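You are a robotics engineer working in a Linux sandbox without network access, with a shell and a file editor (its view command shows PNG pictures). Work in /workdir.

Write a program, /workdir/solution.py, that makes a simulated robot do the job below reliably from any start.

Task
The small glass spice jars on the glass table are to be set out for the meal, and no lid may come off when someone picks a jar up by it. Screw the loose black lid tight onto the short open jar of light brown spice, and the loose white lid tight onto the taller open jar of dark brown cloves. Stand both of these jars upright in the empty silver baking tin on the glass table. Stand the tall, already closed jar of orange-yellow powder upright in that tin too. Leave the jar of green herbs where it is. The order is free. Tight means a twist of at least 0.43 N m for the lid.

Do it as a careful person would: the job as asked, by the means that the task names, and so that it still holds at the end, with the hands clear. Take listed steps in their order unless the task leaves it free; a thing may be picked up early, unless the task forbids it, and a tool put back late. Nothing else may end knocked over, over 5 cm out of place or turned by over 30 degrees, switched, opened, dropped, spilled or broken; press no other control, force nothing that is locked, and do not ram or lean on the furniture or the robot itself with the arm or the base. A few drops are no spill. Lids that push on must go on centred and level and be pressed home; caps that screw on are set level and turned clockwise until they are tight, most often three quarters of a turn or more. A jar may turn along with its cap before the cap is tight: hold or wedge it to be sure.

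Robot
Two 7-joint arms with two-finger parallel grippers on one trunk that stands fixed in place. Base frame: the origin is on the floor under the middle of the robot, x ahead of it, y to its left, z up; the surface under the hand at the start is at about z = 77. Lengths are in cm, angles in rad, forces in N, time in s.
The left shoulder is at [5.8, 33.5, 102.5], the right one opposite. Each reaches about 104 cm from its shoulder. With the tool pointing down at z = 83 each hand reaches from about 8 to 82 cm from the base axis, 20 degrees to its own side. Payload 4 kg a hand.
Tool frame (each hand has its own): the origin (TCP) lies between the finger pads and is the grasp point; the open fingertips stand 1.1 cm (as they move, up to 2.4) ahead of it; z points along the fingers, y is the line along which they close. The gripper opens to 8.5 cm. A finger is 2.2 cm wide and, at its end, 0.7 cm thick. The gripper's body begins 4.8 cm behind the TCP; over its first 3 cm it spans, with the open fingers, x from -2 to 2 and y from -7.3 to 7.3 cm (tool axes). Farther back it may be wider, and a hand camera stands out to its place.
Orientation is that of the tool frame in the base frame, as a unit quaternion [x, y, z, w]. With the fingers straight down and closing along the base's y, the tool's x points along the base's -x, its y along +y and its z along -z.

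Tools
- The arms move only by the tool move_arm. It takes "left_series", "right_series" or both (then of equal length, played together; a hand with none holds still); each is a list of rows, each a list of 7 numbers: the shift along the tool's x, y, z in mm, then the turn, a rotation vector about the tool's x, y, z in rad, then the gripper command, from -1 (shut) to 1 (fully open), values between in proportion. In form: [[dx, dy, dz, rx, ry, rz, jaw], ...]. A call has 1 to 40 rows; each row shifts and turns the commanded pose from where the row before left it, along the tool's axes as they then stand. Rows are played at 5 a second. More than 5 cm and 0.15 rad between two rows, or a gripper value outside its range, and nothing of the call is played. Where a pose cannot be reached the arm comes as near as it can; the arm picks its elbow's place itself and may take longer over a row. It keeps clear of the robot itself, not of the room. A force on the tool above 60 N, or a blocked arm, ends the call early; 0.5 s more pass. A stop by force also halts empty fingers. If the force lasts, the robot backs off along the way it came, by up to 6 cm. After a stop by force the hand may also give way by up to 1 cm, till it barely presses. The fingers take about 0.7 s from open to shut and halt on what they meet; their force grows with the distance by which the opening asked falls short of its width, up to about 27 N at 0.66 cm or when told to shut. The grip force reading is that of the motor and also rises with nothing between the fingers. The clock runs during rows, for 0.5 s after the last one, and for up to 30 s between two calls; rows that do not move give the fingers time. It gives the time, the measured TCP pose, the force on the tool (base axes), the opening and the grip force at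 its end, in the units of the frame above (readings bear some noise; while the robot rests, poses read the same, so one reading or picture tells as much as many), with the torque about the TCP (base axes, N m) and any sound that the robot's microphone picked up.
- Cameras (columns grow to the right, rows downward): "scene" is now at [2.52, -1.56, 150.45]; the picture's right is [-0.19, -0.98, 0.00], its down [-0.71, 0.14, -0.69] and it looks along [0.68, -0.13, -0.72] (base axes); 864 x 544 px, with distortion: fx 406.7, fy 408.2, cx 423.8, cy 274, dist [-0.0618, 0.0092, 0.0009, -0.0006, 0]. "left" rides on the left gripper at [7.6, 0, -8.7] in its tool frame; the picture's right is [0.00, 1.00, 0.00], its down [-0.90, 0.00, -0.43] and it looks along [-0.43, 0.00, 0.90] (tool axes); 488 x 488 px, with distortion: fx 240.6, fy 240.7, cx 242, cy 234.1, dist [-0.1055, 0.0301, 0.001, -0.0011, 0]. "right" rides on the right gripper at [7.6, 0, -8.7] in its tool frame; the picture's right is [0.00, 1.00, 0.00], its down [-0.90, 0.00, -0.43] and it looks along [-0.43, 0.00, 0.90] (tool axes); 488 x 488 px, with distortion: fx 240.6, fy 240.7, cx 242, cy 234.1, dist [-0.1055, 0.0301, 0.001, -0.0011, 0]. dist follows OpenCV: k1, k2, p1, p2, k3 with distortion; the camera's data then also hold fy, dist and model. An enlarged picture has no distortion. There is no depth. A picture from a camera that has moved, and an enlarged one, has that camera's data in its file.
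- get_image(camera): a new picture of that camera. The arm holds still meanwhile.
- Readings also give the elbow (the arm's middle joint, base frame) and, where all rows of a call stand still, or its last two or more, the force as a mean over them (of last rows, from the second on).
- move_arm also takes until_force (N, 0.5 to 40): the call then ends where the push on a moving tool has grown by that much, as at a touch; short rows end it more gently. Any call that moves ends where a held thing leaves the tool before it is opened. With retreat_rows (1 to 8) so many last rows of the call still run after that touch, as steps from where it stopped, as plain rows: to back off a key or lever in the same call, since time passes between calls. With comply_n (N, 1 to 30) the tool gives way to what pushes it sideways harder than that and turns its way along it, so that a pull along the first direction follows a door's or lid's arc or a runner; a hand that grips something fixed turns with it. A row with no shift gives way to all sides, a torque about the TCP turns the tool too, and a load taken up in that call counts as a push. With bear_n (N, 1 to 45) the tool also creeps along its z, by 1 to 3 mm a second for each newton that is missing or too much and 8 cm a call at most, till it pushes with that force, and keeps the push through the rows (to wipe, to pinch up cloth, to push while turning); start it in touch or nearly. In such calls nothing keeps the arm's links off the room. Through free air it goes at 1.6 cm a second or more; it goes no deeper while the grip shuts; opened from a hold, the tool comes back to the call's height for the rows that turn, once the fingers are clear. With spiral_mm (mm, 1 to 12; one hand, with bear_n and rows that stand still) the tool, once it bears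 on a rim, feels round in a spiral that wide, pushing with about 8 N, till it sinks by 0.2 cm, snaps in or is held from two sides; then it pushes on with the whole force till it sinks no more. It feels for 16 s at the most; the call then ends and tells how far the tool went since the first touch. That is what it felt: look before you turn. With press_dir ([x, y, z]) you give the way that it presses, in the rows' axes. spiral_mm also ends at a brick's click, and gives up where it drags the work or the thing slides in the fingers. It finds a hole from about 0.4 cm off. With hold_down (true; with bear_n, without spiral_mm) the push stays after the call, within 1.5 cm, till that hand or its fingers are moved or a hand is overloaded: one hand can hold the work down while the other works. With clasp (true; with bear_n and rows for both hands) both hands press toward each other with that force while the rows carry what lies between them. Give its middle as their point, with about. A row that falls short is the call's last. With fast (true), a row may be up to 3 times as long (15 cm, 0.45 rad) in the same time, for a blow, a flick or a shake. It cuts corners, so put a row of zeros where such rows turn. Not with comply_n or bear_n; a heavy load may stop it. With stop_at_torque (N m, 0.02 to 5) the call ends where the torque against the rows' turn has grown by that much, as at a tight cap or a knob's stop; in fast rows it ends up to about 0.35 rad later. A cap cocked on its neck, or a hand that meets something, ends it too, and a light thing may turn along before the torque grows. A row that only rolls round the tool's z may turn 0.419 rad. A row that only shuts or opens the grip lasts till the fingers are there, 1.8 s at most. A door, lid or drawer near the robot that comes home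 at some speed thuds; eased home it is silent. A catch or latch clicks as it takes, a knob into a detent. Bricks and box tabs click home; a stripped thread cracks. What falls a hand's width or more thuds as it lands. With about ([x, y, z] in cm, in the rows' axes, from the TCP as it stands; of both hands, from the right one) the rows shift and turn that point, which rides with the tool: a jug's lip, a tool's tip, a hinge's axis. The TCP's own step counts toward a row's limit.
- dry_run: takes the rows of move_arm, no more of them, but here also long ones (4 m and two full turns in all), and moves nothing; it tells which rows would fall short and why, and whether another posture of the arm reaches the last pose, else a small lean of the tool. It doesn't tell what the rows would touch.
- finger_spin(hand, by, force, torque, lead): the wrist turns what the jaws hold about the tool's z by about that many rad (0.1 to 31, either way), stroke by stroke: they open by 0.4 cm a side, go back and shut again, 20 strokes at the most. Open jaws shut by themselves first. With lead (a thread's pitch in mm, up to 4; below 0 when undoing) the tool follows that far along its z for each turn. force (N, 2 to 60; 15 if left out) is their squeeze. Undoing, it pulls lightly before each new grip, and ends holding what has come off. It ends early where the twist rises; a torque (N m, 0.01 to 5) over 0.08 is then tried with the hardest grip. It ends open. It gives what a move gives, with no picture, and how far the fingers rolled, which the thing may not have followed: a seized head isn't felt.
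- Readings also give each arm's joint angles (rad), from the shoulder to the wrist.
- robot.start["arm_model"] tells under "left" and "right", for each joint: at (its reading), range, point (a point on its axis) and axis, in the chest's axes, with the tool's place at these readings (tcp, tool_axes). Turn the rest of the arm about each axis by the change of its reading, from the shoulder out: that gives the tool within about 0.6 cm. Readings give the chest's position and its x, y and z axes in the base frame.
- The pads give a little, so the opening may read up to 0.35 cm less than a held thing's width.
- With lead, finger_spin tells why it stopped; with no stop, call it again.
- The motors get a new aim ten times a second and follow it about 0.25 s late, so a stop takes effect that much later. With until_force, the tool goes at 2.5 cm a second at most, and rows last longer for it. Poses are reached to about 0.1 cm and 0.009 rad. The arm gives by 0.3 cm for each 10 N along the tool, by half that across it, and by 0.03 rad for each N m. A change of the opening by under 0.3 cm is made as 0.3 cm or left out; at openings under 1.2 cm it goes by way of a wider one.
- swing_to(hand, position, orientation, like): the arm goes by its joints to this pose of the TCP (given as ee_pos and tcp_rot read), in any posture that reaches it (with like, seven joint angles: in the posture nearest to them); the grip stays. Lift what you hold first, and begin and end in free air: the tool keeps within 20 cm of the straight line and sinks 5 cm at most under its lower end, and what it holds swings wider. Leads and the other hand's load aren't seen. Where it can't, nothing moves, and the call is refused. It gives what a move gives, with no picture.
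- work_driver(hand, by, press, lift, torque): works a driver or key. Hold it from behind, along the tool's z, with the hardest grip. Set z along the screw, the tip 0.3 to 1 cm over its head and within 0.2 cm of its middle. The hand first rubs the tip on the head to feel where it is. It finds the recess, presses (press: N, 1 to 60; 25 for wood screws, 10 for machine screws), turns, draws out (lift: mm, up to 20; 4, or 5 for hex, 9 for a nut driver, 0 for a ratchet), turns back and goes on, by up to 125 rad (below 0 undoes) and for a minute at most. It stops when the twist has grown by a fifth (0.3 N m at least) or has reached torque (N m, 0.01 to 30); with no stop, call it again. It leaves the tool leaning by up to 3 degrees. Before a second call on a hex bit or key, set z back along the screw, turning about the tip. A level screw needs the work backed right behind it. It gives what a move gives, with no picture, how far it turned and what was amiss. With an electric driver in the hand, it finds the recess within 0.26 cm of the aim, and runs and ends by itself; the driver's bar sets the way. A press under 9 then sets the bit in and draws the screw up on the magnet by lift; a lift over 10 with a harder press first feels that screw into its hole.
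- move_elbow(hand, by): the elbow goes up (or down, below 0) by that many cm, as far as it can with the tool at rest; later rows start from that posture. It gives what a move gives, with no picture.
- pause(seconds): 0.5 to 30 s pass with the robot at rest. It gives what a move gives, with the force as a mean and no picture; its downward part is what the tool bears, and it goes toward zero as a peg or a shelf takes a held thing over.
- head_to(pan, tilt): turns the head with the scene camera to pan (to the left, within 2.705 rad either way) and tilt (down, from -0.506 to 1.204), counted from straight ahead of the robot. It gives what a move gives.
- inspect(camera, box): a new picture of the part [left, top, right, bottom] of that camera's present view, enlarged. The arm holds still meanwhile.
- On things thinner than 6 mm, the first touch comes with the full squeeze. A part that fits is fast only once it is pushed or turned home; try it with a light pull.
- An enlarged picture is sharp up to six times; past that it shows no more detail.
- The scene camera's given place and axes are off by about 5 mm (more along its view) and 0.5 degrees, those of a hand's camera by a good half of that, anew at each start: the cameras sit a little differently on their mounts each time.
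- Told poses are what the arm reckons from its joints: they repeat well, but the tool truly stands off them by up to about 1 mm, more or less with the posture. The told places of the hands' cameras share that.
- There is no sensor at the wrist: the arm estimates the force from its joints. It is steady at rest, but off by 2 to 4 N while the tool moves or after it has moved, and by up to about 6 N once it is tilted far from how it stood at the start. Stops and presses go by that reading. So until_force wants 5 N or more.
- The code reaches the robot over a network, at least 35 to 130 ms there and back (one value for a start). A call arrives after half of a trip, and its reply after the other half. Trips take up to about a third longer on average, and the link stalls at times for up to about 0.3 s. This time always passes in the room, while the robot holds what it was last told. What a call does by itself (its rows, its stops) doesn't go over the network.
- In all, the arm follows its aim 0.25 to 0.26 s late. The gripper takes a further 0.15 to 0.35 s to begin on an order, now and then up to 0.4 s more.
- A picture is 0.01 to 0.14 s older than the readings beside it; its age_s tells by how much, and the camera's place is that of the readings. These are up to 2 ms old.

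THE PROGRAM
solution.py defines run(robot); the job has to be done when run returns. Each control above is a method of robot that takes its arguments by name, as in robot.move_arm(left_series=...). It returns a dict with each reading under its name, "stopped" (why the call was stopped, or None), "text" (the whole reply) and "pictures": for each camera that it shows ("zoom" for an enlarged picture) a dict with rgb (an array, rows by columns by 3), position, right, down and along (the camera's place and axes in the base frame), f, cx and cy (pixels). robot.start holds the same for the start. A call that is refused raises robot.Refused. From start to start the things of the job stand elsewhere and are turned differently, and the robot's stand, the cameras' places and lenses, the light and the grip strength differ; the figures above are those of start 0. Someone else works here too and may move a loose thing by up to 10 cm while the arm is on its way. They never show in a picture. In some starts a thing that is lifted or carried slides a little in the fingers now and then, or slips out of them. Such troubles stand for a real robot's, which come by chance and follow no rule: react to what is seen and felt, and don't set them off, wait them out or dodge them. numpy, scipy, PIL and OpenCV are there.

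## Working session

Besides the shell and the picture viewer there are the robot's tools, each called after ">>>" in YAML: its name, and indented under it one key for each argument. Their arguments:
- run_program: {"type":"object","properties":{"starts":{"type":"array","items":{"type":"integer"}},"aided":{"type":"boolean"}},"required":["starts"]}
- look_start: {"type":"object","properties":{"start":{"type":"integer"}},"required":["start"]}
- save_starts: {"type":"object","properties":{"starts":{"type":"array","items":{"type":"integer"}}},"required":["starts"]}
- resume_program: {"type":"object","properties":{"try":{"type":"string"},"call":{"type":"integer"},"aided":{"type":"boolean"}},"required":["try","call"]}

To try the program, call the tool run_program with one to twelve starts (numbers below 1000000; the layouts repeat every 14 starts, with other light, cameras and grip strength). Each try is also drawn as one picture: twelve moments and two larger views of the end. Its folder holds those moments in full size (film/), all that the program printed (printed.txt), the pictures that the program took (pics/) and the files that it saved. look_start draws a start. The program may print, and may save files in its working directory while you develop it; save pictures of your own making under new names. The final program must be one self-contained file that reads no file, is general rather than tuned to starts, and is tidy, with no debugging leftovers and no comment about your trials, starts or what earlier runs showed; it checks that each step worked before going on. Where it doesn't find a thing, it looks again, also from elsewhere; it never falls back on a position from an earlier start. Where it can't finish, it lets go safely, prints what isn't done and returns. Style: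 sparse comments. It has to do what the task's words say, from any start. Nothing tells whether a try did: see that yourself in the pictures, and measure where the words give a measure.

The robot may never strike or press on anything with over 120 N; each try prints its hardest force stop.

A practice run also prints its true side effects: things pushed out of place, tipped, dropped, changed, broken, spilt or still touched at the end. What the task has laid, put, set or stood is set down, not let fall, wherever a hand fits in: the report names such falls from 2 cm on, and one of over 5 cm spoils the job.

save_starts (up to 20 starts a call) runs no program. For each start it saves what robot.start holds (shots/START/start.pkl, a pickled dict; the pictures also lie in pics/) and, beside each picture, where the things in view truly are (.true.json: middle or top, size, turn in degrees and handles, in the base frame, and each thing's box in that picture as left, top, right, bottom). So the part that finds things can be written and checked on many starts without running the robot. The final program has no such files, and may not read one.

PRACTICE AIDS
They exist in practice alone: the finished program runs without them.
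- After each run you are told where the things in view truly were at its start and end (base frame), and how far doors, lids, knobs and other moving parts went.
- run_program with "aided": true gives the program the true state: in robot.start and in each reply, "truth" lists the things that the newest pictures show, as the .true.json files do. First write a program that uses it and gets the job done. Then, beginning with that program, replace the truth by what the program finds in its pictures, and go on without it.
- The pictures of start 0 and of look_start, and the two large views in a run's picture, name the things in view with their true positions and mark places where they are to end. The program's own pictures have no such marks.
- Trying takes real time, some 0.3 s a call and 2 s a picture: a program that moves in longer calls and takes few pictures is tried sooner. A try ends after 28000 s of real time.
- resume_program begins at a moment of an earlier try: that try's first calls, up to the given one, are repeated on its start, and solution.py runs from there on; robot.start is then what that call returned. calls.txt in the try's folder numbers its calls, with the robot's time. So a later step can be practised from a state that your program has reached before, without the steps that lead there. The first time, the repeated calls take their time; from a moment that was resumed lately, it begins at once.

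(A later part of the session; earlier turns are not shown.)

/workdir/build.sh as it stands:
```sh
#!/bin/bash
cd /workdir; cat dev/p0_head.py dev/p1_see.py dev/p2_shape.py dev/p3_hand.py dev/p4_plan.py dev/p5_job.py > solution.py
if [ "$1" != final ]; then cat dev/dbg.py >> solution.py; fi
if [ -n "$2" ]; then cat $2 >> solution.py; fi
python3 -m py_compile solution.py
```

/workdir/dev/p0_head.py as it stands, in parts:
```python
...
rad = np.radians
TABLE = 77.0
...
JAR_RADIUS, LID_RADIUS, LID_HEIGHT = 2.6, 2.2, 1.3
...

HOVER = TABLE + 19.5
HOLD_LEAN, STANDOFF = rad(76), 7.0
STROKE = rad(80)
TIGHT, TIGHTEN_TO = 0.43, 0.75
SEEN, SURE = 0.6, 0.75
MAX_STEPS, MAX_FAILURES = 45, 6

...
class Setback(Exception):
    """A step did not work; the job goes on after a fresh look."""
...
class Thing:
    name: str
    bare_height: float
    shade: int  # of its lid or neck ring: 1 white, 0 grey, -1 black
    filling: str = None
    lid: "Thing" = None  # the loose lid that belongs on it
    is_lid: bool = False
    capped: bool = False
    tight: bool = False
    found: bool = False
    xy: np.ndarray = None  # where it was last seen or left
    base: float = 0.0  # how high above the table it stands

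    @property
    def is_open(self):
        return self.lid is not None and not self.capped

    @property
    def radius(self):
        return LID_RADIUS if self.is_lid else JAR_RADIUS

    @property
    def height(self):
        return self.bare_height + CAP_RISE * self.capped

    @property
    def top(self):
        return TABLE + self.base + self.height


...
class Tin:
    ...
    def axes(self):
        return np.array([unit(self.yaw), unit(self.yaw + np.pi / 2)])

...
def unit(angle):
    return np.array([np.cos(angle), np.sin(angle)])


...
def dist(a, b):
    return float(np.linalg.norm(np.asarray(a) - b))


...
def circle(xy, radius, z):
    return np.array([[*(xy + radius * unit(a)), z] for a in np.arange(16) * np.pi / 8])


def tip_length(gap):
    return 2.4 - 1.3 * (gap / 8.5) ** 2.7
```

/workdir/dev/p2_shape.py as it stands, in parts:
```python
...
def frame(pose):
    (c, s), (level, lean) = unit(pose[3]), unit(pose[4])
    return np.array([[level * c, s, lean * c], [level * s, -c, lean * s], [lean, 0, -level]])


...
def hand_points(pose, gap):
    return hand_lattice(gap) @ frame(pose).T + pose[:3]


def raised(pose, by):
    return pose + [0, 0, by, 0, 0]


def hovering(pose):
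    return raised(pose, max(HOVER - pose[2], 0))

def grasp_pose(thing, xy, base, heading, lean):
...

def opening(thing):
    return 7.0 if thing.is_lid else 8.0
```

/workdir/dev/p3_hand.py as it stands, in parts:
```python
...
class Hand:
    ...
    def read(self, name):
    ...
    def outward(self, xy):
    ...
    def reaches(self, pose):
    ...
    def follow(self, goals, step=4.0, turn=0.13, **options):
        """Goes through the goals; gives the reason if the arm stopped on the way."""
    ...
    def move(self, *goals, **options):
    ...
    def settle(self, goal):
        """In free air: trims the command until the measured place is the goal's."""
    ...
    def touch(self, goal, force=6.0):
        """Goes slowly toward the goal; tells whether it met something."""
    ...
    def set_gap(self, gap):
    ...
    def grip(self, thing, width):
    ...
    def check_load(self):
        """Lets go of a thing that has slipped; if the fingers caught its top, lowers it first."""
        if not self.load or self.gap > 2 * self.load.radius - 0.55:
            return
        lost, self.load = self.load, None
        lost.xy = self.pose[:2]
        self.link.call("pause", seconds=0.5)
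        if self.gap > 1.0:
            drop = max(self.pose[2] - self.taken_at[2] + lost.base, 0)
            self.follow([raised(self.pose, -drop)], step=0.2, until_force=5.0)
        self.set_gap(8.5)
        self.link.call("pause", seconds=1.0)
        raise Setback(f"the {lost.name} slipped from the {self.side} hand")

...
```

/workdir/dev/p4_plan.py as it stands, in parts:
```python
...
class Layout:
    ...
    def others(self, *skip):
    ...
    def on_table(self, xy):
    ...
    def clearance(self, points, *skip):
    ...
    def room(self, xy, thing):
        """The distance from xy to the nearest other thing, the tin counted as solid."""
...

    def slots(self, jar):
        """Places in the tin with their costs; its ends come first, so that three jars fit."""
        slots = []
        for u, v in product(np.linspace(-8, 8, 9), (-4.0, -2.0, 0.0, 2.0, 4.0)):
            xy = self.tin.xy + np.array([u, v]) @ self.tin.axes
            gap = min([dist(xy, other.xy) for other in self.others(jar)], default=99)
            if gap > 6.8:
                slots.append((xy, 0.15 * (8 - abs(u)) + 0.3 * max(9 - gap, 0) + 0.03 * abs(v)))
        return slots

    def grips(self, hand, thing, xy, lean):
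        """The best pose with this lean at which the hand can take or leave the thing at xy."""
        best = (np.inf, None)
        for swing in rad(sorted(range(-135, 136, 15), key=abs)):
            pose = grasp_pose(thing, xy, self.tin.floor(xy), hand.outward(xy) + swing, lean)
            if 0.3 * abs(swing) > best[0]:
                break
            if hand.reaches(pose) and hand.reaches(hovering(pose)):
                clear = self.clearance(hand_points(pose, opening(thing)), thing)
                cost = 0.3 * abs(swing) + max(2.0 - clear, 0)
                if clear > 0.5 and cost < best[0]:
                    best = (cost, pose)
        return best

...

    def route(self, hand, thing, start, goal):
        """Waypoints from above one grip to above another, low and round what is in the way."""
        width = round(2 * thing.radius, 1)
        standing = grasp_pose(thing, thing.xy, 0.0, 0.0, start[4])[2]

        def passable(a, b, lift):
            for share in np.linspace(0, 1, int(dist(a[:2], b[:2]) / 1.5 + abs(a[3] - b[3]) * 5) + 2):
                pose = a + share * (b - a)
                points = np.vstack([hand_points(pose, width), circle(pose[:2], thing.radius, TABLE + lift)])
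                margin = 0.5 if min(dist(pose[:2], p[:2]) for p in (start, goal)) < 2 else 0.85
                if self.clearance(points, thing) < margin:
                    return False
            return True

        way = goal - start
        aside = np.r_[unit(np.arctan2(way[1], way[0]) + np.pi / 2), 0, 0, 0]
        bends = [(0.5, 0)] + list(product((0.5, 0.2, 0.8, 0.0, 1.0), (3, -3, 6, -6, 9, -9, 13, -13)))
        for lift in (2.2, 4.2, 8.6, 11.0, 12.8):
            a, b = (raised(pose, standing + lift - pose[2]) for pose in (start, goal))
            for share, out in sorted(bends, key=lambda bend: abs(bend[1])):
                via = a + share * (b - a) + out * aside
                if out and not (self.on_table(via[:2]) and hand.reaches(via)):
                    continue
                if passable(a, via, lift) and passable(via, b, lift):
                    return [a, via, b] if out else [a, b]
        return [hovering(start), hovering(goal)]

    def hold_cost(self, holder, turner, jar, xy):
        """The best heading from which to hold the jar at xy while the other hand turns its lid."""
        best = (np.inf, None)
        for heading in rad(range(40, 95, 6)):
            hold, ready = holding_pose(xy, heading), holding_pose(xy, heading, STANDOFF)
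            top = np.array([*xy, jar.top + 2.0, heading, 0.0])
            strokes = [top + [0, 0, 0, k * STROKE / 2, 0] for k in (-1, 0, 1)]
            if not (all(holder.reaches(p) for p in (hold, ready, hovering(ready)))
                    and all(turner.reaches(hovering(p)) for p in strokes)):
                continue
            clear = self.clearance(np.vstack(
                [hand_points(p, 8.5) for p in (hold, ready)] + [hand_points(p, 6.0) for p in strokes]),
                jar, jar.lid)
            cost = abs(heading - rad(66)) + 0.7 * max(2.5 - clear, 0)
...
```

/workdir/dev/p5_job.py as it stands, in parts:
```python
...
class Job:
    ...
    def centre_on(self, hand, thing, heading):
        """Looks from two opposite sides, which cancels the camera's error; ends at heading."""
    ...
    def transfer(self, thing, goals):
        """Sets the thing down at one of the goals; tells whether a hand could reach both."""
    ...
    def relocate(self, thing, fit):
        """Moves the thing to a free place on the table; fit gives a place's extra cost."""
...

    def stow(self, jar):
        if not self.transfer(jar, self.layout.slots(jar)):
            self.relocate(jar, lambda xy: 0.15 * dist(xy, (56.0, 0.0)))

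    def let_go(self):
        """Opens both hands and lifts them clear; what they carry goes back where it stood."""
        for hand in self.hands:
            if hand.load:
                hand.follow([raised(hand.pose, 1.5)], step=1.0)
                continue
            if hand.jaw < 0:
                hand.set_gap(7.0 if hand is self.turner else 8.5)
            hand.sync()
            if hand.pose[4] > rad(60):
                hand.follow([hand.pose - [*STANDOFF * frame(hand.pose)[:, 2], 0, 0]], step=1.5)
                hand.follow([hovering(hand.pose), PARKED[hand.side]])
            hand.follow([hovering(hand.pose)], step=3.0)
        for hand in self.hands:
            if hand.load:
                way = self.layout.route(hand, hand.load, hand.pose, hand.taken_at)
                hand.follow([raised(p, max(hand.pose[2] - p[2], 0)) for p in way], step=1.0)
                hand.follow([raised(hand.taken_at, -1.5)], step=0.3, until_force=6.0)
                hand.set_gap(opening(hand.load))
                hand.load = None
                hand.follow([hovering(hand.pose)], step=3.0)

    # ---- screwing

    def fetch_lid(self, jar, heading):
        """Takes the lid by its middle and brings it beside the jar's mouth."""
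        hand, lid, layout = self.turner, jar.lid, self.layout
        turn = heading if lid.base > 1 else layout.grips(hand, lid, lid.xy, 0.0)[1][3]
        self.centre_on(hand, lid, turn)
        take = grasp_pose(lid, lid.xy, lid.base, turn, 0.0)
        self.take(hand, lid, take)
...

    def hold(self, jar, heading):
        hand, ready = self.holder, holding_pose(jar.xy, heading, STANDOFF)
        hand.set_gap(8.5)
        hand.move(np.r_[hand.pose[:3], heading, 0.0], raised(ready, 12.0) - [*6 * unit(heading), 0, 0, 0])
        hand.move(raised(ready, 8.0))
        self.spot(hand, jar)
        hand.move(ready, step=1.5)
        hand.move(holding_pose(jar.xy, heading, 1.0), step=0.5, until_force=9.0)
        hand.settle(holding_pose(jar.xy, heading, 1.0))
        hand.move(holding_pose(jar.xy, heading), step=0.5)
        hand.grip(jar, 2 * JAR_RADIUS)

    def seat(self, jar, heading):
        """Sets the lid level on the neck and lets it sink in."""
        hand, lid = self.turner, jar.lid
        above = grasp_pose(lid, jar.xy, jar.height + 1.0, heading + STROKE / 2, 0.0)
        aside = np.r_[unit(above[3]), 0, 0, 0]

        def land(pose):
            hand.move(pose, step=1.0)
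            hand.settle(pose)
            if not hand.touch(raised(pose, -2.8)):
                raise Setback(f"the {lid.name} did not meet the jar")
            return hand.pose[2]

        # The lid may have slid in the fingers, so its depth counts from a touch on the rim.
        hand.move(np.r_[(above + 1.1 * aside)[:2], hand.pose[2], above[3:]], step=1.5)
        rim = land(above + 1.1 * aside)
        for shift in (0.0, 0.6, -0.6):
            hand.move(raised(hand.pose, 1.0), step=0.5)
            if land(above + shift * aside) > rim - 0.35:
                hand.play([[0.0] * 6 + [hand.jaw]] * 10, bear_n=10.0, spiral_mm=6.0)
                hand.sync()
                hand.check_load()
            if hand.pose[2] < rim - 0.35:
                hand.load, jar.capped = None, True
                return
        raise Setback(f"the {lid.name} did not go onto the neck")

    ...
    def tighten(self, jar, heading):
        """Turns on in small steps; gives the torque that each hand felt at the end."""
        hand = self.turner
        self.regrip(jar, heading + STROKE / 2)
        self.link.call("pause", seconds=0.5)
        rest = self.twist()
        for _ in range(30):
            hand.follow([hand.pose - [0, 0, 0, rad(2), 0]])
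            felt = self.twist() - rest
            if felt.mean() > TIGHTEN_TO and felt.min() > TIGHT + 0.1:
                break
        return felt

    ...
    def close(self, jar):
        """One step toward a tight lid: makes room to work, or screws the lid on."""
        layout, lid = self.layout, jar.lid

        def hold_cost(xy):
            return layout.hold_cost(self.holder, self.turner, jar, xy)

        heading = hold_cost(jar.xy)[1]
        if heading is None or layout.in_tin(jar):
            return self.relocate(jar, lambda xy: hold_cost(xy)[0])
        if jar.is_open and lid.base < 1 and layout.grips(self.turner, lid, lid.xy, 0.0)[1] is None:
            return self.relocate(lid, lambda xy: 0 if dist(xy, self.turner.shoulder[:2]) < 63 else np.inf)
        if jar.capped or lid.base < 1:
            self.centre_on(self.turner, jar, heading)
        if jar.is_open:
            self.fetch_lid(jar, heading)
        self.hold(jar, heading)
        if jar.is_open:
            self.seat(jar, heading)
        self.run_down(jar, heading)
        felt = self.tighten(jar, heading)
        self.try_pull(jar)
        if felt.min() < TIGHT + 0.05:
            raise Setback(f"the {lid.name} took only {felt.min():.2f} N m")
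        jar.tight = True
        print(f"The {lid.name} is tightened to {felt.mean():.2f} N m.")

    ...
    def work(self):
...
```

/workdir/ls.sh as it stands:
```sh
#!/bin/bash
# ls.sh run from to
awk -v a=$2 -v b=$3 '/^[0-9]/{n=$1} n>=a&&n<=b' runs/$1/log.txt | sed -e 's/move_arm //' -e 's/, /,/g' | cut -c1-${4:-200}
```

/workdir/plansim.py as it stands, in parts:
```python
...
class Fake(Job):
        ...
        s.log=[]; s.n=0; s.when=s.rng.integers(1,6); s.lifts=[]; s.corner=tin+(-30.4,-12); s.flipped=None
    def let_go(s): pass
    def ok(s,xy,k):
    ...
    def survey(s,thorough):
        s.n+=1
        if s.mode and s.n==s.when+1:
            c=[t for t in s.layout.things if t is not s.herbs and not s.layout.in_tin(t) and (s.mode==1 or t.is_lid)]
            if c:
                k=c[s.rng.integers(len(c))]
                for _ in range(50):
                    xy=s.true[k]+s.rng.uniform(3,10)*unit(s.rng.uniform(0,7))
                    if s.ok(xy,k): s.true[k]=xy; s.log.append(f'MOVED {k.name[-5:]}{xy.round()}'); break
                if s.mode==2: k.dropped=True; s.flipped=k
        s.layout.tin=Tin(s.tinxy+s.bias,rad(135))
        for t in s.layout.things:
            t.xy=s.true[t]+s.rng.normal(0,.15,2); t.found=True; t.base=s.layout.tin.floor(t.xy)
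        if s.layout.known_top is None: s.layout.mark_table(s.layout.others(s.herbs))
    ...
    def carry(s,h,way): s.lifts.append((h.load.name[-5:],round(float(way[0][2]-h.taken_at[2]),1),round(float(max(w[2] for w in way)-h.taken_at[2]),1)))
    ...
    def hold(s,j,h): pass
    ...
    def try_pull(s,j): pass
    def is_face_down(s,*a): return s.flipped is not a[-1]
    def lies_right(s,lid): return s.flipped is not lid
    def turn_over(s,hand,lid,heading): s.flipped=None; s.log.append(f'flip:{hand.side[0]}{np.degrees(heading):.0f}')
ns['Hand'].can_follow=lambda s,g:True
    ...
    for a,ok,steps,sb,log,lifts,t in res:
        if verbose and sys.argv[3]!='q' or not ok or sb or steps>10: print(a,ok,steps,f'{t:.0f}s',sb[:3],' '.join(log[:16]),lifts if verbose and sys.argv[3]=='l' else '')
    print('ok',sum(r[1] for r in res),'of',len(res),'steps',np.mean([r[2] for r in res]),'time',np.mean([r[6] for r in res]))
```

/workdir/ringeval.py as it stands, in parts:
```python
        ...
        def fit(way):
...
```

```bash
cd /workdir && python3 - <<'E'
p='dev/p4_plan.py'; s=open(p).read()
a=s.index("    def slots(self, jar):"); b=s.index("    def grips(")
s=s[:a]+'''    def slots(self, jar):
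        """Places in the tin with their costs; its far corners come first, so that three jars fit."""
        tin, slots = self.tin, []
        away = np.sign(tin.axes[1] @ tin.xy)
        is_last = sum(map(self.in_tin, self.others(jar))) >= 2
        for u, v in product(np.linspace(-8.4, 8.4, 9), np.linspace(-4.2, 4.2, 5)):
            xy = tin.xy + np.array([u, v]) @ tin.axes
            gap = min([dist(xy, other.xy) for other in self.others(jar)], default=99)
            waste = 0.0 if is_last else 0.3 * (8.4 - abs(u)) + 0.15 * (4.2 - away * v)
            if gap > 6.8:
                slots.append((xy, waste + 0.3 * max(9 - gap, 0)))
        return slots

'''+s[b:]
open(p,'w').write(s)
p='dev/p5_job.py'; s=open(p).read()
s=s.replace("""            return self.relocate(jar, lambda xy: hold_cost(xy)[0])
""","""            return self.relocate(jar, lambda xy: hold_cost(xy + 0.8 * unit(self.turner.outward(xy)))[0])
""")
open(p,'w').write(s)
E
export OMP_NUM_THREADS=1 OPENBLAS_NUM_THREADS=1; time timeout 550 python3 plansim.py 0 1 v | cut -c1-250;  timeout 550 python3 plansim.py 0 10 | cut -c1-250
```

```text
(0, 0, 0) True 8 1s [] owder:l10[71 19] cap loves:l30[83  8] spice:r0[60 -2] k lid:r0[ 50 -10] cap spice:r20[70  9] 
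(1, 100, 0) True 9 1s [] owder:l10[71 20] loves:r0[60 -2] cap loves:l30[83  8] spice:r10[60 -2] k lid:r0[ 50 -10] cap spice:r20[71  8] 
(2, 200, 0) True 8 1s [] owder:l10[71 12] cap loves:l40[83  0] spice:r10[ 54 -10] k lid:r0[ 42 -10] cap spice:r20[74  0] 
(3, 300, 0) True 8 1s [] owder:l20[71 19] cap loves:l30[83  7] spice:r10[60 -2] k lid:r0[ 50 -10] cap spice:r20[70  9] 
(4, 400, 0) True 8 1s [] owder:l10[71 19] cap loves:l30[83  7] spice:r0[58 -4] k lid:r0[46 -6] cap spice:r20[69  8] 
(5, 500, 0) True 8 1s [] owder:l10[72 19] cap loves:l30[83  7] spice:r10[60 -2] k lid:r0[ 50 -10] cap spice:r20[70  9] 
(6, 600, 0) True 8 1s [] owder:l10[75 16] cap loves:l40[87  4] spice:r10[60 -2] k lid:r0[ 50 -10] cap spice:r30[76  6] 
(7, 700, 0) True 8 1s [] owder:l20[71 19] cap loves:l30[83  8] spice:r10[60 -2] k lid:r0[ 50 -10] cap spice:r20[70  9] 
(8, 800, 0) True 8 1s [] owder:l20[79 20] cap loves:l40[89  6] spice:r30[62  2] k lid:r0[54 -6] cap spice:r30[76 11] 
(9, 900, 0) True 8 1s [] owder:l10[71 19] cap loves:l30[83  7] spice:r10[60 -2] k lid:r0[ 50 -10] cap spice:r20[70  9] 
(10, 1000, 0) True 9 1s [] owder:l10[71 19] loves:r10[60 -2] cap loves:l30[83  7] spice:r10[60 -2] k lid:r0[ 50 -10] cap spice:r20[70  9] 
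(11, 1100, 0) True 9 2s [] owder:l0[71 27] loves:l0[50 20] cap loves:l30[83 15] spice:r20[62  2] k lid:r0[52 -6] cap spice:l0[68 18] 
(12, 1200, 0) True 9 1s [] owder:l10[72 19] loves:l0[50 12] cap loves:l30[83  7] spice:r20[60 -2] k lid:r0[ 50 -10] cap spice:r20[70  9] 
(13, 1300, 0) True 8 1s [] owder:l20[78 19] cap loves:l40[89  6] spice:r30[60 -2] k lid:r10[48 -2] cap spice:r30[75 10] 
ok 14 of 14 steps 8.285714285714286 time 1.11406329699925
ok 140 of 140 steps 8.285714285714286 time 1.0707701904433113
real	0m8.128s
user	0m15.801s
sys	0m0.052s
```

```bash
cd /workdir && sed -i 's/np.linspace(-8.4, 8.4, 9), np.linspace(-4.2, 4.2, 5)/np.linspace(-8, 8, 9), np.linspace(-4, 4, 5)/; s/(8.4 - abs(u)) + 0.15 \* (4.2 - away/(8 - abs(u)) + 0.15 * (4 - away/' dev/p4_plan.py
export OMP_NUM_THREADS=1 OPENBLAS_NUM_THREADS=1; timeout 550 python3 plansim.py 0 10 | cut -c1-250;  timeout 550 python3 plansim.py 1 20 | cut -c1-330
```

```text
ok 140 of 140 steps 8.285714285714286 time 1.140602845805032
(8, 813, 1) False 10 2s ['neither hand can move the jar of light brown spice.', 'neither hand can move the jar of light brown spice.', 'neither hand can move the jar of light brown spice.'] owder:l20[78 19] cap loves:l40[90  8] MOVED spice[87. -8.] 
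(13, 1311, 1) False 10 2s ['neither hand can move the jar of light brown spice.', 'neither hand can move the jar of light brown spice.', 'neither hand can move the jar of light brown spice.'] owder:l20[78 18] MOVED spice[83. -8.] cap loves:l40[89  7] 
ok 278 of 280 steps 8.42142857142857 time 1.1254736687455857
```

```bash
cd /workdir && ls runs/013_start27/pics | head -80 | tr '\n' ' '; grep -n '"n": \(27\|53\|52\|79\|84\),' runs/013_start27/meta.jsonl | cut -c1-20
```

```text
000_left.json 000_left.png 000_right.json 000_right.png 000_scene.json 000_scene.png 002_left.json 002_left.png 003_right.json 003_right.png 005_scene.json 005_scene.png 006_zoom.json 006_zoom.png 009_left.json 009_left.png 010_right.json 010_right.png 013_left.json 013_left.png 014_right.json 014_right.png 019_left.json 019_left.png 023_left.json 023_left.png 034_left.json 034_left.png 038_left.json 038_left.png 039_right.json 039_right.png 041_scene.json 041_scene.png 042_zoom.json 042_zoom.png 045_left.json 045_left.png 046_right.json 046_right.png 049_left.json 049_left.png 050_right.json 050_right.png 054_left.json 054_left.png 057_left.json 057_left.png 060_left.json 060_left.png 063_left.json 063_left.png 067_left.json 067_left.png 079_left.json 079_left.png 080_right.json 080_right.png 082_scene.json 082_scene.png 083_zoom.json 083_zoom.png 085_left.json 085_left.png 086_right.json 086_right.png 088_left.json 088_left.png 089_right.json 089_right.png 093_left.json 093_left.png 096_left.json 096_left.png 098_left.json 098_left.png 101_left.json 101_left.png 104_left.json 104_left.png 11:{"left_ee_pos": [
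24:{"left_ee_pos": [
35:{"left_ee_pos": [
37:{"left_ee_pos": [
```

```bash
cd /workdir && python3 - <<'E'
def edit(p, *pairs):
    s=open(p).read()
    for a,b in pairs:
        assert s.count(a)==1,(p,a)
        s=s.replace(a,b)
    open(p,'w').write(s)
def swap(p,start,end,new):
    s=open(p).read(); a=s.index(start); b=s.index(end,a) if end else len(s)
    open(p,'w').write(s[:a]+new+s[b:])

edit('dev/p0_head.py',
("""    found: bool = False
""","""    top_up: bool = True  # None while it is in doubt
    found: bool = False
"""),
("""TIGHT, TIGHTEN_TO = 0.43, 0.75""","""TIGHT, TIGHTEN_TO = 0.43, 0.85"""),
("""HOVER = TABLE + 19.5
""","""HOVER = TABLE + 19.5
LIFTS = (2.2, 4.2, 8.6, 11.0, 12.8)
EASY_REACH = (56.0, 0.0)
"""),
("MAX_STEPS, MAX_FAILURES = 45, 6","MAX_STEPS, MAX_FAILURES = 30, 6"))

edit('dev/p2_shape.py',
("""def opening(thing):""",'''def quarter_turns(xy, heading):
    """Poses that tip a lid onto its edge and then on over, held by a corner of the fingertips."""
    def pinch(corner, height, lean):
        pose = np.array([*xy, TABLE + height, heading, rad(lean)])
        pose[:3] -= frame(pose) @ [corner, 0, 1.75]
        return pose

    flat, on_edge = LID_HEIGHT / 2, LID_RADIUS
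    return [[pinch(corner, before, 60), pinch(corner, 3.8, 60), pinch(corner, 3.8, -30), pinch(corner, after, -30)]
            for corner, before, after in ((-0.85, flat, on_edge), (0.85, on_edge, flat))]


def opening(thing):'''))

edit('dev/p3_hand.py',
("        lost.xy = self.pose[:2]\n","        lost.xy, lost.top_up = self.pose[:2], None\n"))

swap('dev/p4_plan.py',"    def route(self","    def hold_cost(",'''    def route(self, hand, thing, start, goal):
        """Waypoints from above one grip to above another, as low as the things between allow."""
        standing = grasp_pose(thing, thing.xy, 0.0, 0.0, start[4])[2]

        def at(pose, lift):
            return raised(pose, standing + lift - pose[2])

        def lowest(pose, least):
            margin = 0.5 if min(dist(pose[:2], end[:2]) for end in (start, goal)) < 2 else 0.85
            for lift in LIFTS[LIFTS.index(least):]:
                points = np.vstack([hand_points(at(pose, lift), round(2 * thing.radius, 1)),
                                    circle(pose[:2], thing.radius, TABLE + lift)])
                if self.clearance(points, thing) > margin:
                    break
            return lift

        def climb(*corners):
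            lift, cost = lowest(start, LIFTS[0]), 0.0
            way = [at(start, lift)]
            for a, b in zip(corners, corners[1:]):
                steps = np.linspace(a, b, int(dist(a[:2], b[:2]) / 1.5 + abs(a[3] - b[3]) * 5) + 2)
                for here, ahead in zip(steps, steps[1:]):
                    need = lowest(ahead, lift)
                    if need > lift:
                        way += [at(here, lift), at(here, need)]
                    lift, cost = need, cost + need * (dist(here[:2], ahead[:2]) + abs(here[3] - ahead[3]))
                way.append(at(b, lift))
            return cost, way

        line = goal - start
        aside = np.r_[unit(np.arctan2(line[1], line[0]) + np.pi / 2), 0, 0, 0]
        bends = [start + share * line + side * out * aside
                 for share, out, side in product((0, 0.25, 0.5, 0.75, 1), (4, 8, 13), (1, -1))]
        ways = [climb(start, goal)] + [climb(start, bend, goal) for bend in bends
                                       if self.on_table(bend[:2]) and hand.reaches(at(bend, LIFTS[0]))]
        return min(ways, key=lambda way: way[0])[1]

    def flip_cost(self, hands, lid, xy):
        """The best hand and heading with which to turn the lid over at xy."""
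        best = (np.inf, None, None)
        for hand, swing in product(hands, rad(range(-60, 61, 15))):
            poses = sum(quarter_turns(xy, hand.outward(xy) + swing), [])
            if all(hand.reaches(pose) for pose in poses + [hovering(poses[0])]):
                clear = self.clearance(np.vstack([hand_points(pose, 7.0) for pose in poses]), lid)
                cost = 0.3 * abs(swing) + max(2.0 - clear, 0)
                if clear > 1.0 and cost < best[0]:
                    best = (cost, hand, poses[0][3])
        return best

''')

swap('dev/p5_job.py',"    def stow(self","    def let_go(",'''    def stow(self, jar):
        """One step toward a jar in the tin: stands it there, brings it nearer, or makes room."""
        layout = self.layout
        if self.transfer(jar, layout.slots(jar)):
            return
        if dist(jar.xy, EASY_REACH) > 10:
            return self.relocate(jar, lambda xy: 0.15 * dist(xy, EASY_REACH))
        for other in sorted(filter(layout.in_tin, self.jars), key=lambda t: dist(t.xy, layout.tin.xy)):
            if self.transfer(other, [slot for slot in layout.slots(other) if dist(slot[0], other.xy) > 1.5]):
                break
        raise Setback(f"the {jar.name} could not be stood in the tin")

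''')

swap('dev/p5_job.py',"    # ---- screwing","    def hold(self",'''    # ---- lids

    def lies_top_up(self, lid):
        """Feels for the lid's top with the shut fingers."""
        hand = self.turner
        on_top = np.array([*lid.xy, lid.top + tip_length(0), hand.pose[3], 0.0])
        hand.set_gap(0.0)
        hand.move(raised(on_top, 1.5), step=0.5, until_force=9.0)
        met = hand.touch(raised(on_top, -0.8)) and hand.pose[2] > on_top[2] - 0.55
        hand.move(raised(on_top, 2.5), step=1.0)
        return met

    def turn_over(self, hand, lid, heading):
        self.centre_on(hand, lid, heading)
        turns = quarter_turns(lid.xy, heading)
        above = raised(turns[0][0], 3.0)
        lid.top_up = None
        hand.set_gap(opening(lid))
        hand.move(hovering(above))
        hand.move(above, step=0.5, until_force=9.0)
        hand.settle(above)
        for take, up, over, down in turns:
            hand.move(take, step=0.5, turn=0.08)
            hand.grip(lid, 2 * LID_RADIUS)
            hand.move(up, over, step=0.5, turn=0.08)
            hand.touch(raised(down, -0.7))
            hand.set_gap(5.6)
        hand.move(raised(hand.pose, 3.0), hovering(np.r_[hand.pose[:4], 0.0]), step=2.0)

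    def right_lid(self, lid):
        """Turns an upturned lid over, or first moves it to where there is room for that."""
        _, hand, heading = self.layout.flip_cost(self.hands, lid, lid.xy)
        if hand and not lid.base:
            self.turn_over(hand, lid, heading)
        else:
            self.relocate(lid, lambda xy: self.layout.flip_cost(self.hands, lid, xy)[0])

    def fetch_lid(self, jar, heading):
        """Takes the lid by its middle and brings it to the far side of its jar."""
        hand, lid, layout = self.turner, jar.lid, self.layout
        turn = heading if lid.base > 1 else layout.grips(hand, lid, lid.xy, 0.0)[1][3]
        self.centre_on(hand, lid, turn)
        if not lid.top_up and lid.base < 1:
            lid.top_up = self.lies_top_up(lid)
            if not lid.top_up:
                raise Setback(f"the {lid.name} lies upside down")
        take = grasp_pose(lid, lid.xy, lid.base, turn, 0.0)
        self.take(hand, lid, take)
        beside = grasp_pose(lid, jar.xy + 6.5 * unit(heading), 0.0, heading, 0.0)
        self.carry(hand, layout.route(hand, lid, take, beside))

    # ---- screwing

''')
edit('dev/p5_job.py',
("""        hand.move(np.r_[(above + 1.1 * aside)[:2], hand.pose[2], above[3:]], step=1.5)
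""","""        height = max(hand.pose[2], above[2] + 0.8)
        hand.move(*(raised(pose, height - pose[2]) for pose in (hand.pose, above + 1.1 * aside)), step=1.0)
"""),
("""        raise Setback(f"the {lid.name} did not go onto the neck")""","""        lid.top_up = None
        raise Setback(f"the {lid.name} did not go onto the neck")"""),
("""        for _ in range(30):
            hand.follow([hand.pose - [0, 0, 0, rad(2), 0]])""","""        for _ in range(22):
            hand.follow([hand.pose - [0, 0, 0, rad(1.5), 0]])"""),
("""        if jar.is_open and lid.base < 1 and layout.grips(""","""        if jar.is_open and lid.top_up is False:
            return self.right_lid(lid)
        if jar.is_open and lid.base < 1 and layout.grips("""),
("            if hand.pose[4] > rad(60):","            if hand.pose[4] > rad(68):"),
)
edit('plansim.py',
("""    def is_face_down(s,*a): return s.flipped is not a[-1]
    def lies_right(s,lid): return s.flipped is not lid
    def turn_over(s,hand,lid,heading): s.flipped=None;""","""    def lies_top_up(s,lid): return s.flipped is not lid
    def turn_over(s,hand,lid,heading): s.flipped=None; lid.top_up=None;"""),
("k.dropped=True","k.top_up=None"),
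("if verbose and sys.argv[3]!='q' or not ok or sb or steps>10","if verbose and sys.argv[3]!='q' or not ok or len(sb)>(mode==2) or steps>10+4*(mode==2)"))
E
export OMP_NUM_THREADS=1 OPENBLAS_NUM_THREADS=1; timeout 550 python3 plansim.py 0 1 l | sed -e 's/.*\] owder.*\[(/[(/' | cut -c1-230;  timeout 500 python3 plansim.py 2 8 | cut -c1-330
```

```text
[('owder', 2.2, 4.2), ('e lid', 2.2, 11.0), ('loves', 2.2, 4.2), ('spice', 2.2, 2.2), ('k lid', 2.2, 2.2), ('k lid', 2.2, 2.2), ('spice', 2.2, 4.2)]
[('owder', 2.2, 4.2), ('loves', 2.2, 2.2), ('e lid', 2.2, 2.2), ('loves', 2.2, 4.2), ('spice', 2.2, 2.2), ('k lid', 2.2, 2.2), ('k lid', 2.2, 8.6), ('spice', 2.2, 4.2)]
[('owder', 2.2, 4.2), ('e lid', 2.2, 11.0), ('loves', 2.2, 4.2), ('spice', 2.2, 2.2), ('k lid', 2.2, 4.2), ('k lid', 2.2, 2.2), ('spice', 2.2, 4.2)]
[('owder', 2.2, 4.2), ('e lid', 2.2, 11.0), ('loves', 2.2, 4.2), ('spice', 2.2, 2.2), ('k lid', 2.2, 2.2), ('k lid', 2.2, 8.6), ('spice', 2.2, 4.2)]
[('owder', 2.2, 4.2), ('e lid', 2.2, 8.6), ('loves', 2.2, 4.2), ('spice', 2.2, 2.2), ('k lid', 2.2, 2.2), ('k lid', 2.2, 2.2), ('spice', 2.2, 4.2)]
[('owder', 2.2, 4.2), ('e lid', 2.2, 11.0), ('loves', 2.2, 4.2), ('spice', 2.2, 2.2), ('k lid', 2.2, 2.2), ('k lid', 2.2, 2.2), ('spice', 2.2, 4.2)]
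[('owder', 2.2, 4.2), ('e lid', 2.2, 2.2), ('loves', 2.2, 4.2), ('spice', 2.2, 2.2), ('k lid', 2.2, 2.2), ('k lid', 2.2, 4.2), ('spice', 2.2, 4.2)]
[('owder', 2.2, 4.2), ('e lid', 2.2, 8.6), ('loves', 2.2, 4.2), ('spice', 2.2, 2.2), ('k lid', 2.2, 2.2), ('k lid', 2.2, 8.6), ('spice', 2.2, 4.2)]
[('owder', 2.2, 4.2), ('e lid', 2.2, 8.6), ('loves', 2.2, 4.2), ('spice', 2.2, 2.2), ('k lid', 2.2, 2.2), ('k lid', 2.2, 4.2), ('spice', 2.2, 4.2)]
[('owder', 2.2, 4.2), ('e lid', 2.2, 11.0), ('loves', 2.2, 4.2), ('spice', 2.2, 2.2), ('k lid', 2.2, 2.2), ('k lid', 2.2, 2.2), ('spice', 2.2, 4.2)]
[('owder', 2.2, 4.2), ('loves', 2.2, 2.2), ('e lid', 2.2, 2.2), ('loves', 2.2, 4.2), ('spice', 2.2, 2.2), ('k lid', 2.2, 2.2), ('k lid', 2.2, 8.6), ('spice', 2.2, 4.2)]
[('owder', 2.2, 4.2), ('loves', 2.2, 2.2), ('e lid', 2.2, 11.0), ('loves', 2.2, 4.2), ('spice', 2.2, 2.2), ('k lid', 2.2, 2.2), ('k lid', 2.2, 2.2), ('spice', 2.2, 4.2)]
[('owder', 2.2, 4.2), ('loves', 2.2, 2.2), ('e lid', 2.2, 11.0), ('loves', 2.2, 4.2), ('spice', 2.2, 2.2), ('k lid', 2.2, 2.2), ('k lid', 2.2, 2.2), ('spice', 2.2, 4.2)]
[('owder', 2.2, 4.2), ('e lid', 2.2, 11.0), ('loves', 2.2, 4.2), ('spice', 2.2, 2.2), ('k lid', 2.2, 2.2), ('k lid', 2.2, 8.6), ('spice', 2.2, 4.2)]
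ok 14 of 14 steps 8.285714285714286 time 1.4412229912621635
(13, 1307, 2) True 16 4s ['the black lid lies upside down.', 'neither hand can move the black lid.', 'neither hand can move the black lid.'] owder:l20[78 19] cap loves:l40[89  7] spice:r30[60 -2] k lid:r0[50 -4] MOVED k lid[54. -8.] k lid:r0[ 64 -18] flip:r75 k lid:r0[50 -4] cap spice:r30[76  9] 
ok 112 of 112 steps 10.517857142857142 time 1.7065705806016922
```

```bash
cd /workdir && grep -n "def turn_over\|def quarter_turns\|def flip_cost\|def right_lid" dev/p*.py && sed -n 55,80p runs/013_start27/calls.txt | cut -c1-110; mkdir -p patches; cat > patches/doubt.py <<'E'

_init0 = Job.__init__
def _init1(self, robot):
    _init0(self, robot)
    self.jars[1].lid.top_up = None
Job.__init__ = _init1
_close0 = Job.close
def _close1(self, jar):
    if jar is self.jars[2]: raise SystemExit
    return _close0(self, jar)
Job.close = _close1
_stow0 = Job.stow
def _stow1(self, jar):
    if jar is self.jars[1]: raise KeyboardInterrupt
    return _stow0(self, jar)
Job.stow = _stow1
def run(robot):
    try: Job(robot).work()
    except (KeyboardInterrupt, SystemExit): print("test over")
E
./build.sh x patches/doubt.py
```

```text
dev/p2_shape.py:69:def quarter_turns(xy, heading):
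dev/p4_plan.py:130:    def flip_cost(self, hands, lid, xy):
dev/p5_job.py:191:    def turn_over(self, hand, lid, heading):
dev/p5_job.py:208:    def right_lid(self, lid):
55 123.0 s move_arm
56 126.2 s move_arm
57 127.3 s pause
58 129.1 s move_arm
59 130.6 s pause
60 132.0 s move_arm
61 134.8 s move_arm
62 134.9 s get_image
63 135.0 s get_image
64 136.1 s head_to
65 136.1 s get_image
66 136.2 s inspect
67 138.2 s move_arm
68 138.3 s get_image
69 138.3 s get_image
70 140.5 s move_arm
71 140.5 s get_image
72 140.6 s get_image
73 149.8 s move_arm
74 152.9 s move_arm
75 153.0 s get_image
76 159.6 s move_arm
77 159.6 s get_image
78 167.2 s move_arm
79 167.3 s get_image
80 173.1 s move_arm
```

>>> resume_program:
  try: "013_start27"
  call: 60
  aided: true

```text
start 27: the program ran to its end; ended at 478 s after 169 calls; force stops 0; side effects: none; picture: runs/014_start27/film.png
truly, at the start (base frame, cm): cumin jar middle [82.2, -14.1, 80.4], turned 139.0 degrees; baking tin middle [81.3, 10.6, 78.5], turned 135.0 degrees; cloves jar middle [65.1, 5.2, 81.6], turned 123.0 degrees; turmeric jar middle [67.0, -9.8, 82.6], turned -92.0 degrees; lid middle [50.9, -1.4, 77.6], turned 135.0 degrees; lid middle [70.7, -21.2, 77.6], turned 135.0 degrees
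truly, at the end (base frame, cm): cumin jar middle [82.2, -14.1, 80.4], turned 139.0 degrees; baking tin middle [81.3, 10.6, 78.5], turned 135.0 degrees; cloves jar middle [65.0, 5.2, 81.6], turned 120.0 degrees; turmeric jar middle [75.5, 15.6, 83.0], turned -70.0 degrees; lid middle [65.0, 5.2, 85.9], turned -11.0 degrees; lid middle [70.7, -21.2, 77.6], turned 135.0 degrees
Looking again: the white lid lies upside down.
The white lid is tightened to 0.85 N m.
test over
```

```bash
cd /workdir && ./ls.sh 014_start27 0 110 175 | grep 'lies_top\|turn_over\|TRUTH\|!!!\|carry\|hold\|seat\|white lid' | grep -v 'get_image\|pinpoint' | sed -e 's/ Tz[^ ]*//' -e 's/close>//' | head -90
```

```text
    TRUTH cumin[82.2,-14.1,80.4]T0 bakin[81.3,10.6,78.5]T0 clove[65.1,5.2,81.6]T0 turme[75.5,15.6,83.0]T0 lid[70.7,-21.2,77.6]T0 lid[56.9,-1.2,77.6]T180
    search white lid (array([57.12,-1.38]),0.9214464028676351)
    TRUTH orega[97.6,-8.5,81.1]T0
    search white lid (array([57.12,-1.38]),0.9145849227905274)
    search white lid (array([57.12,-1.38]),0.8969382558550153)
    search white lid (array([57.04,-1.04]),1.164362859725952)
    search white lid (array([57.04,-1.04]),1.163898777961731)
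22 [_close1>fetch_lid>lies_top_up>set_gap] t185.8 l p[57.11,-1.35,96.46] az-4.2 ln0.1 F[-0.2,-1.6,-0.5] g0.0/20.0 
23 [_close1>fetch_lid>lies_top_up>move] t192.3 l p[56.87,-1.09,82.03] az-4.2 ln0.1 F[-1.0,-0.6,0.0] g0.0/20.6 until_force=9.0
24 [_close1>fetch_lid>lies_top_up>touch] t194.7 l p[56.84,-1.11,79.75] az-4.2 ln0.1 F[-0.6,-1.2,1.0] g0.0/20.1 until_force=6.0
25 [_close1>fetch_lid>lies_top_up>move] t196.2 l p[56.81,-1.12,83.08] az-4.2 ln0.3 F[-1.1,0.5,-2.4] g0.0/20.4 
!!! the white lid lies upside down
    search white lid (array([57.12,-1.38]),1.0933938571384976)
    search white lid (array([57.04,-1.05]),1.162935447692871)
    search white lid (array([57.19,-1.14]),1.1168722629547119)
50 [_close1>right_lid>relocate>transfer>carry>move] t238.3 l p[56.95,-1.05,81.72] az-4.5 ln0.4 F[0.3,-1.5,-0.6] g4.37/24.7 
    TRUTH lid[56.9,-1.1,79.9]T180inl[-0.06  0.06  1.82]
51 [_close1>right_lid>relocate>transfer>carry>move] t240.3 l p[55.96,-4.02,81.63] az-36.8 ln0.1 F[1.0,-0.2,-0.2] g4.37/24.2 
    TRUTH lid[55.9,-4.0,79.8]T180inl[-0.06  0.02  1.83]
    TRUTH lid[55.9,-4.0,77.7]T180inl[-0.08  0.06  1.75]
    search white lid (array([55.92,-3.8 ]),1.1566925168037414)
    search white lid (array([56.14,-4.04]),1.111548376083374)
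62 [_close1>right_lid>turn_over>centre_on>travel>make_way_for>park>move] t258.4 l p[41.98,39.94,108.16] az-59.7 ln0.1 F[0.2,-0.9,-0.4] g7.06/0.0 
63 [_close1>right_lid>turn_over>centre_on>travel>move] t261.1 r p[55.92,-3.9,96.48] az150.9 ln0.3 F[1.1,-1.1,-0.2] g8.5/0.0 
    search white lid (array([56.61,-4.11]),1.161790382862091)
65 [_close1>right_lid>turn_over>centre_on>travel>move] t267.0 r p[55.95,-3.93,96.54] az-29.4 ln0.1 F[0.3,-1.0,1.1] g8.5/0.0 
    search white lid (array([55.63,-3.97]),1.1467737674713134)
67 [_close1>right_lid>turn_over>set_gap] t268.3 r p[55.95,-3.94,96.53] az-29.4 ln0.1 F[0.3,-1.0,1.2] g7.06/0.0 
68 [_close1>right_lid>turn_over>move] t270.9 r p[55.04,-3.58,96.57] az-29.5 ln59.8 F[1.3,-2.6,-0.2] g7.06/0.0 
69 [_close1>right_lid>turn_over>move] t277.4 r p[55.1,-3.6,82.17] az-29.4 ln59.8 F[1.1,-1.4,1.6] g7.06/0.1 until_force=9.0
70 [_close1>right_lid>turn_over>settle] t278.2 r p[55.1,-3.53,82.26] az-29.4 ln59.8 F[-0.1,-1.4,0.9] g7.06/0.1 
71 [_close1>right_lid>turn_over>move] t280.4 r p[55.11,-3.6,79.32] az-29.4 ln59.8 F[1.3,-1.3,1.2] g7.06/0.1 
72 [_close1>right_lid>turn_over>grip>set_gap] t282.1 r p[55.13,-3.54,79.29] az-29.4 ln59.8 F[1.1,-1.2,0.5] g4.33/25.0 
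73 [_close1>right_lid>turn_over>move] t288.4 r p[57.49,-4.94,81.89] az-29.2 ln29.9 F[0.9,-0.3,0.7] g4.33/25.2 
    TRUTH lid[56.0,-4.1,80.8]T90inr[-0.94 -0.01  1.8 ]
74 [_close1>right_lid>turn_over>touch] t290.8 r p[57.46,-4.95,80.26] az-29.3 ln29.8 F[1.0,-0.3,1.2] g4.33/24.1 until_force=6.0 || stopped in row 9 (right han
    TRUTH lid[56.0,-4.1,79.2]T90inr[-0.94 -0.03  1.76]
75 [_close1>right_lid>turn_over>set_gap] t291.9 r p[57.46,-4.95,80.26] az-29.2 ln29.8 F[1.2,-0.1,0.6] g5.66/0.1 
    TRUTH lid[56.1,-3.8,79.2]T90
76 [_close1>right_lid>turn_over>move] t296.7 r p[54.32,-3.1,79.39] az-29.7 ln59.8 F[1.2,-1.0,0.9] g5.66/0.1 
77 [_close1>right_lid>turn_over>grip>set_gap] t298.4 r p[54.29,-3.12,79.38] az-29.7 ln59.9 F[0.6,-1.1,0.7] g4.37/24.7 
    TRUTH lid[56.0,-4.0,79.2]T92inr[ 0.81 -0.08  1.75]
78 [_close1>right_lid>turn_over>move] t304.1 r p[56.1,-4.17,82.73] az-29.6 ln30.4 F[0.4,-0.8,-1.1] g4.37/24.6 
    TRUTH lid[55.9,-4.0,80.7]T2inr[ 0.81 -0.05  1.88]
79 [_close1>right_lid>turn_over>touch] t307.5 r p[56.14,-4.2,79.73] az-29.6 ln30.3 F[0.8,-0.2,2.7] g4.37/24.9 until_force=6.0 || stopped in row 14 (right han
    TRUTH lid[56.0,-4.0,77.7]T2inr[ 0.83 -0.11  1.86]
80 [_close1>right_lid>turn_over>set_gap] t308.7 r p[56.14,-4.2,79.73] az-29.6 ln30.3 F[0.9,0.0,2.2] g5.58/0.2 
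    TRUTH lid[56.0,-4.0,77.6]T0
81 [_close1>right_lid>turn_over>move] t311.7 r p[56.11,-4.19,96.54] az-29.7 ln0.0 F[0.1,0.0,0.3] g5.58/0.1 
    search white lid (array([56.14,-4.18]),1.1082255363464355)
    search white lid (array([55.96,-3.87]),1.1750419855117797)
    search white lid (array([55.96,-4.01]),1.1691699743270874)
97 [_close1>fetch_lid>lies_top_up>set_gap] t349.3 l p[55.88,-4.15,96.61] az-36.8 ln0.2 F[0.1,-0.2,0.0] g0.0/18.0 
98 [_close1>fetch_lid>lies_top_up>move] t355.8 l p[55.9,-4.11,82.13] az-36.8 ln0.2 F[-0.2,-2.5,0.8] g0.0/18.1 until_force=9.0
99 [_close1>fetch_lid>lies_top_up>touch] t358.1 l p[55.9,-4.15,80.76] az-36.8 ln0.2 F[-1.0,-2.2,2.0] g0.0/15.0 until_force=6.0 || stopped in row 8 (left hand
100 [_close1>fetch_lid>lies_top_up>move] t359.4 l p[56.0,-3.91,83.21] az-36.8 ln0.1 F[0.3,0.1,-1.9] g0.0/18.1 
    search white lid (array([56.34,-4.11]),1.1567611813545227)
    TRUTH lid[56.1,-3.9,77.7]T0inl[ 0.08 -0.01  1.72]
106 [_close1>fetch_lid>carry>move] t367.7 l p[55.99,-3.87,81.62] az-36.8 ln0.1 F[0.7,-0.7,-2.1] g4.33/24.7 
    TRUTH lid[56.0,-3.9,79.9]T0inl[0.02 0.01 1.72]
107 [_close1>fetch_lid>carry>move] t375.6 l p[67.94,11.18,90.38] az63.8 ln0.0 F[-0.2,-1.4,-0.7] g4.33/24.9 
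    TRUTH lid[67.9,11.3,88.6]T0inl[ 0.09 -0.09  1.78]
108 [_close1>hold>set_gap] t377.0 r p[41.97,-41.92,108.09] az60.0 ln0.0 F[1.6,0.1,0.6] g8.5/0.1 
109 [_close1>hold>move] t381.1 r p[59.16,-6.83,93.93] az64.0 ln75.8 F[2.4,-1.6,-0.8] g8.5/0.1 
110 [_close1>hold>move] t382.5 r p[61.81,-1.35,89.89] az64.1 ln75.8 F[2.5,-2.8,-0.4] g8.5/0.0 
```

View /workdir/runs/014_start27/film.png

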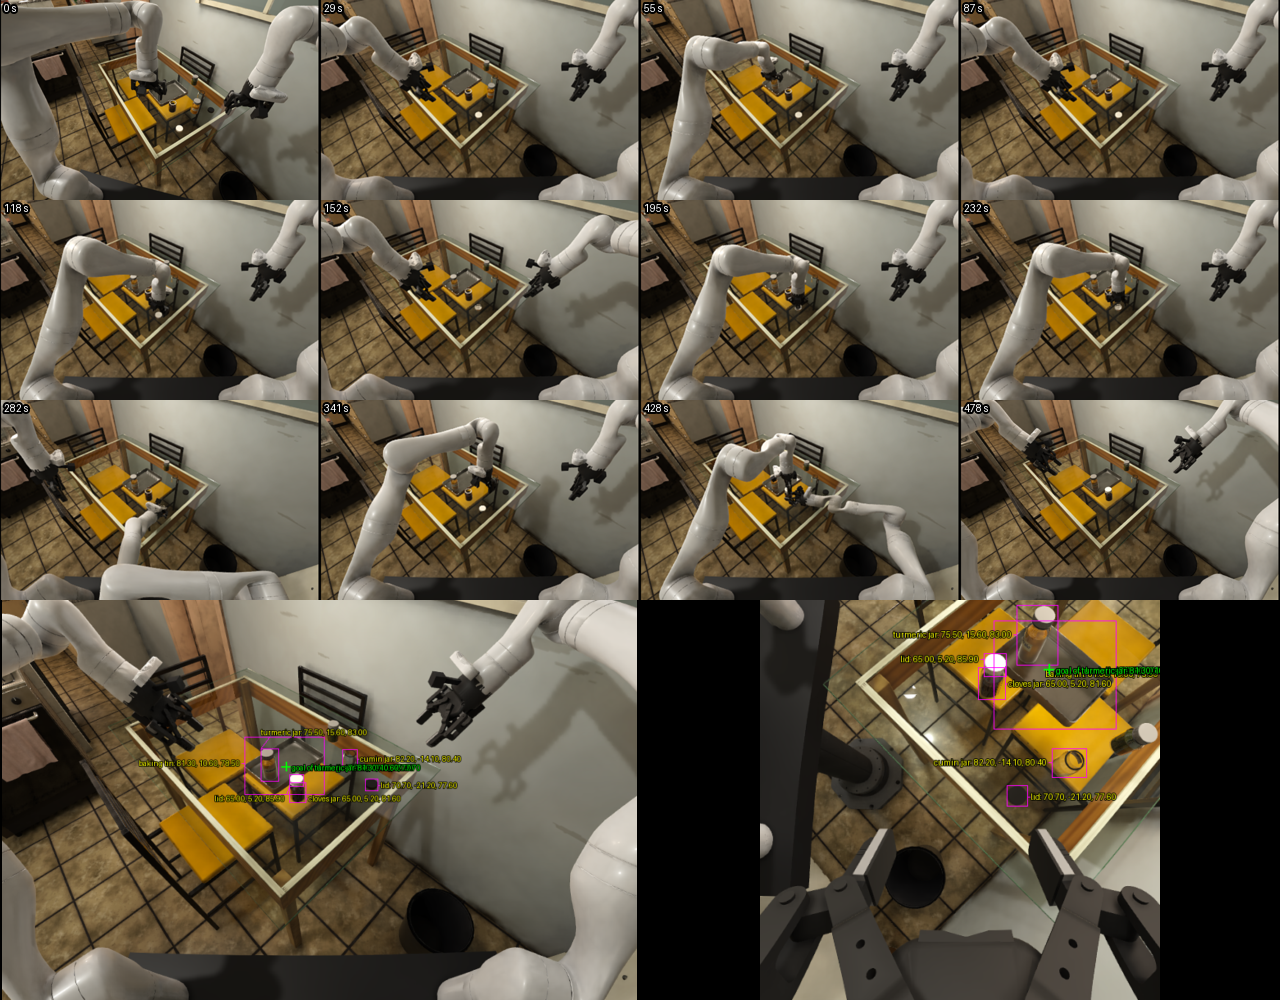

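```bash
cd /workdir && ls runs/014_start27/film runs/012_start9/film | tr '\n' ' '; python3 - <<'E'
from PIL import Image
a=Image.open('runs/014_start27/film.png').crop((130,700,500,830)).resize((1480,520),Image.LANCZOS)
b=Image.open('runs/013_start21/film.png').crop((130,700,500,830)).resize((1480,520),Image.LANCZOS)
o=Image.new('RGB',(1480,1040)); o.paste(a,(0,0)); o.paste(b,(0,520)); o.save('/tmp/z.png')
E
```

```text
runs/012_start9/film: 00_0s.png 01_20s.png 02_51s.png 03_84s.png 04_113s.png 05_158s.png 06_199s.png 07_259s.png 08_316s.png 09_378s.png 10_506s.png 11_518s.png  runs/014_start27/film: 00_0s.png 01_29s.png 02_55s.png 03_87s.png 04_118s.png 05_152s.png 06_195s.png 07_232s.png 08_282s.png 09_341s.png 10_428s.png 11_478s.png 
```

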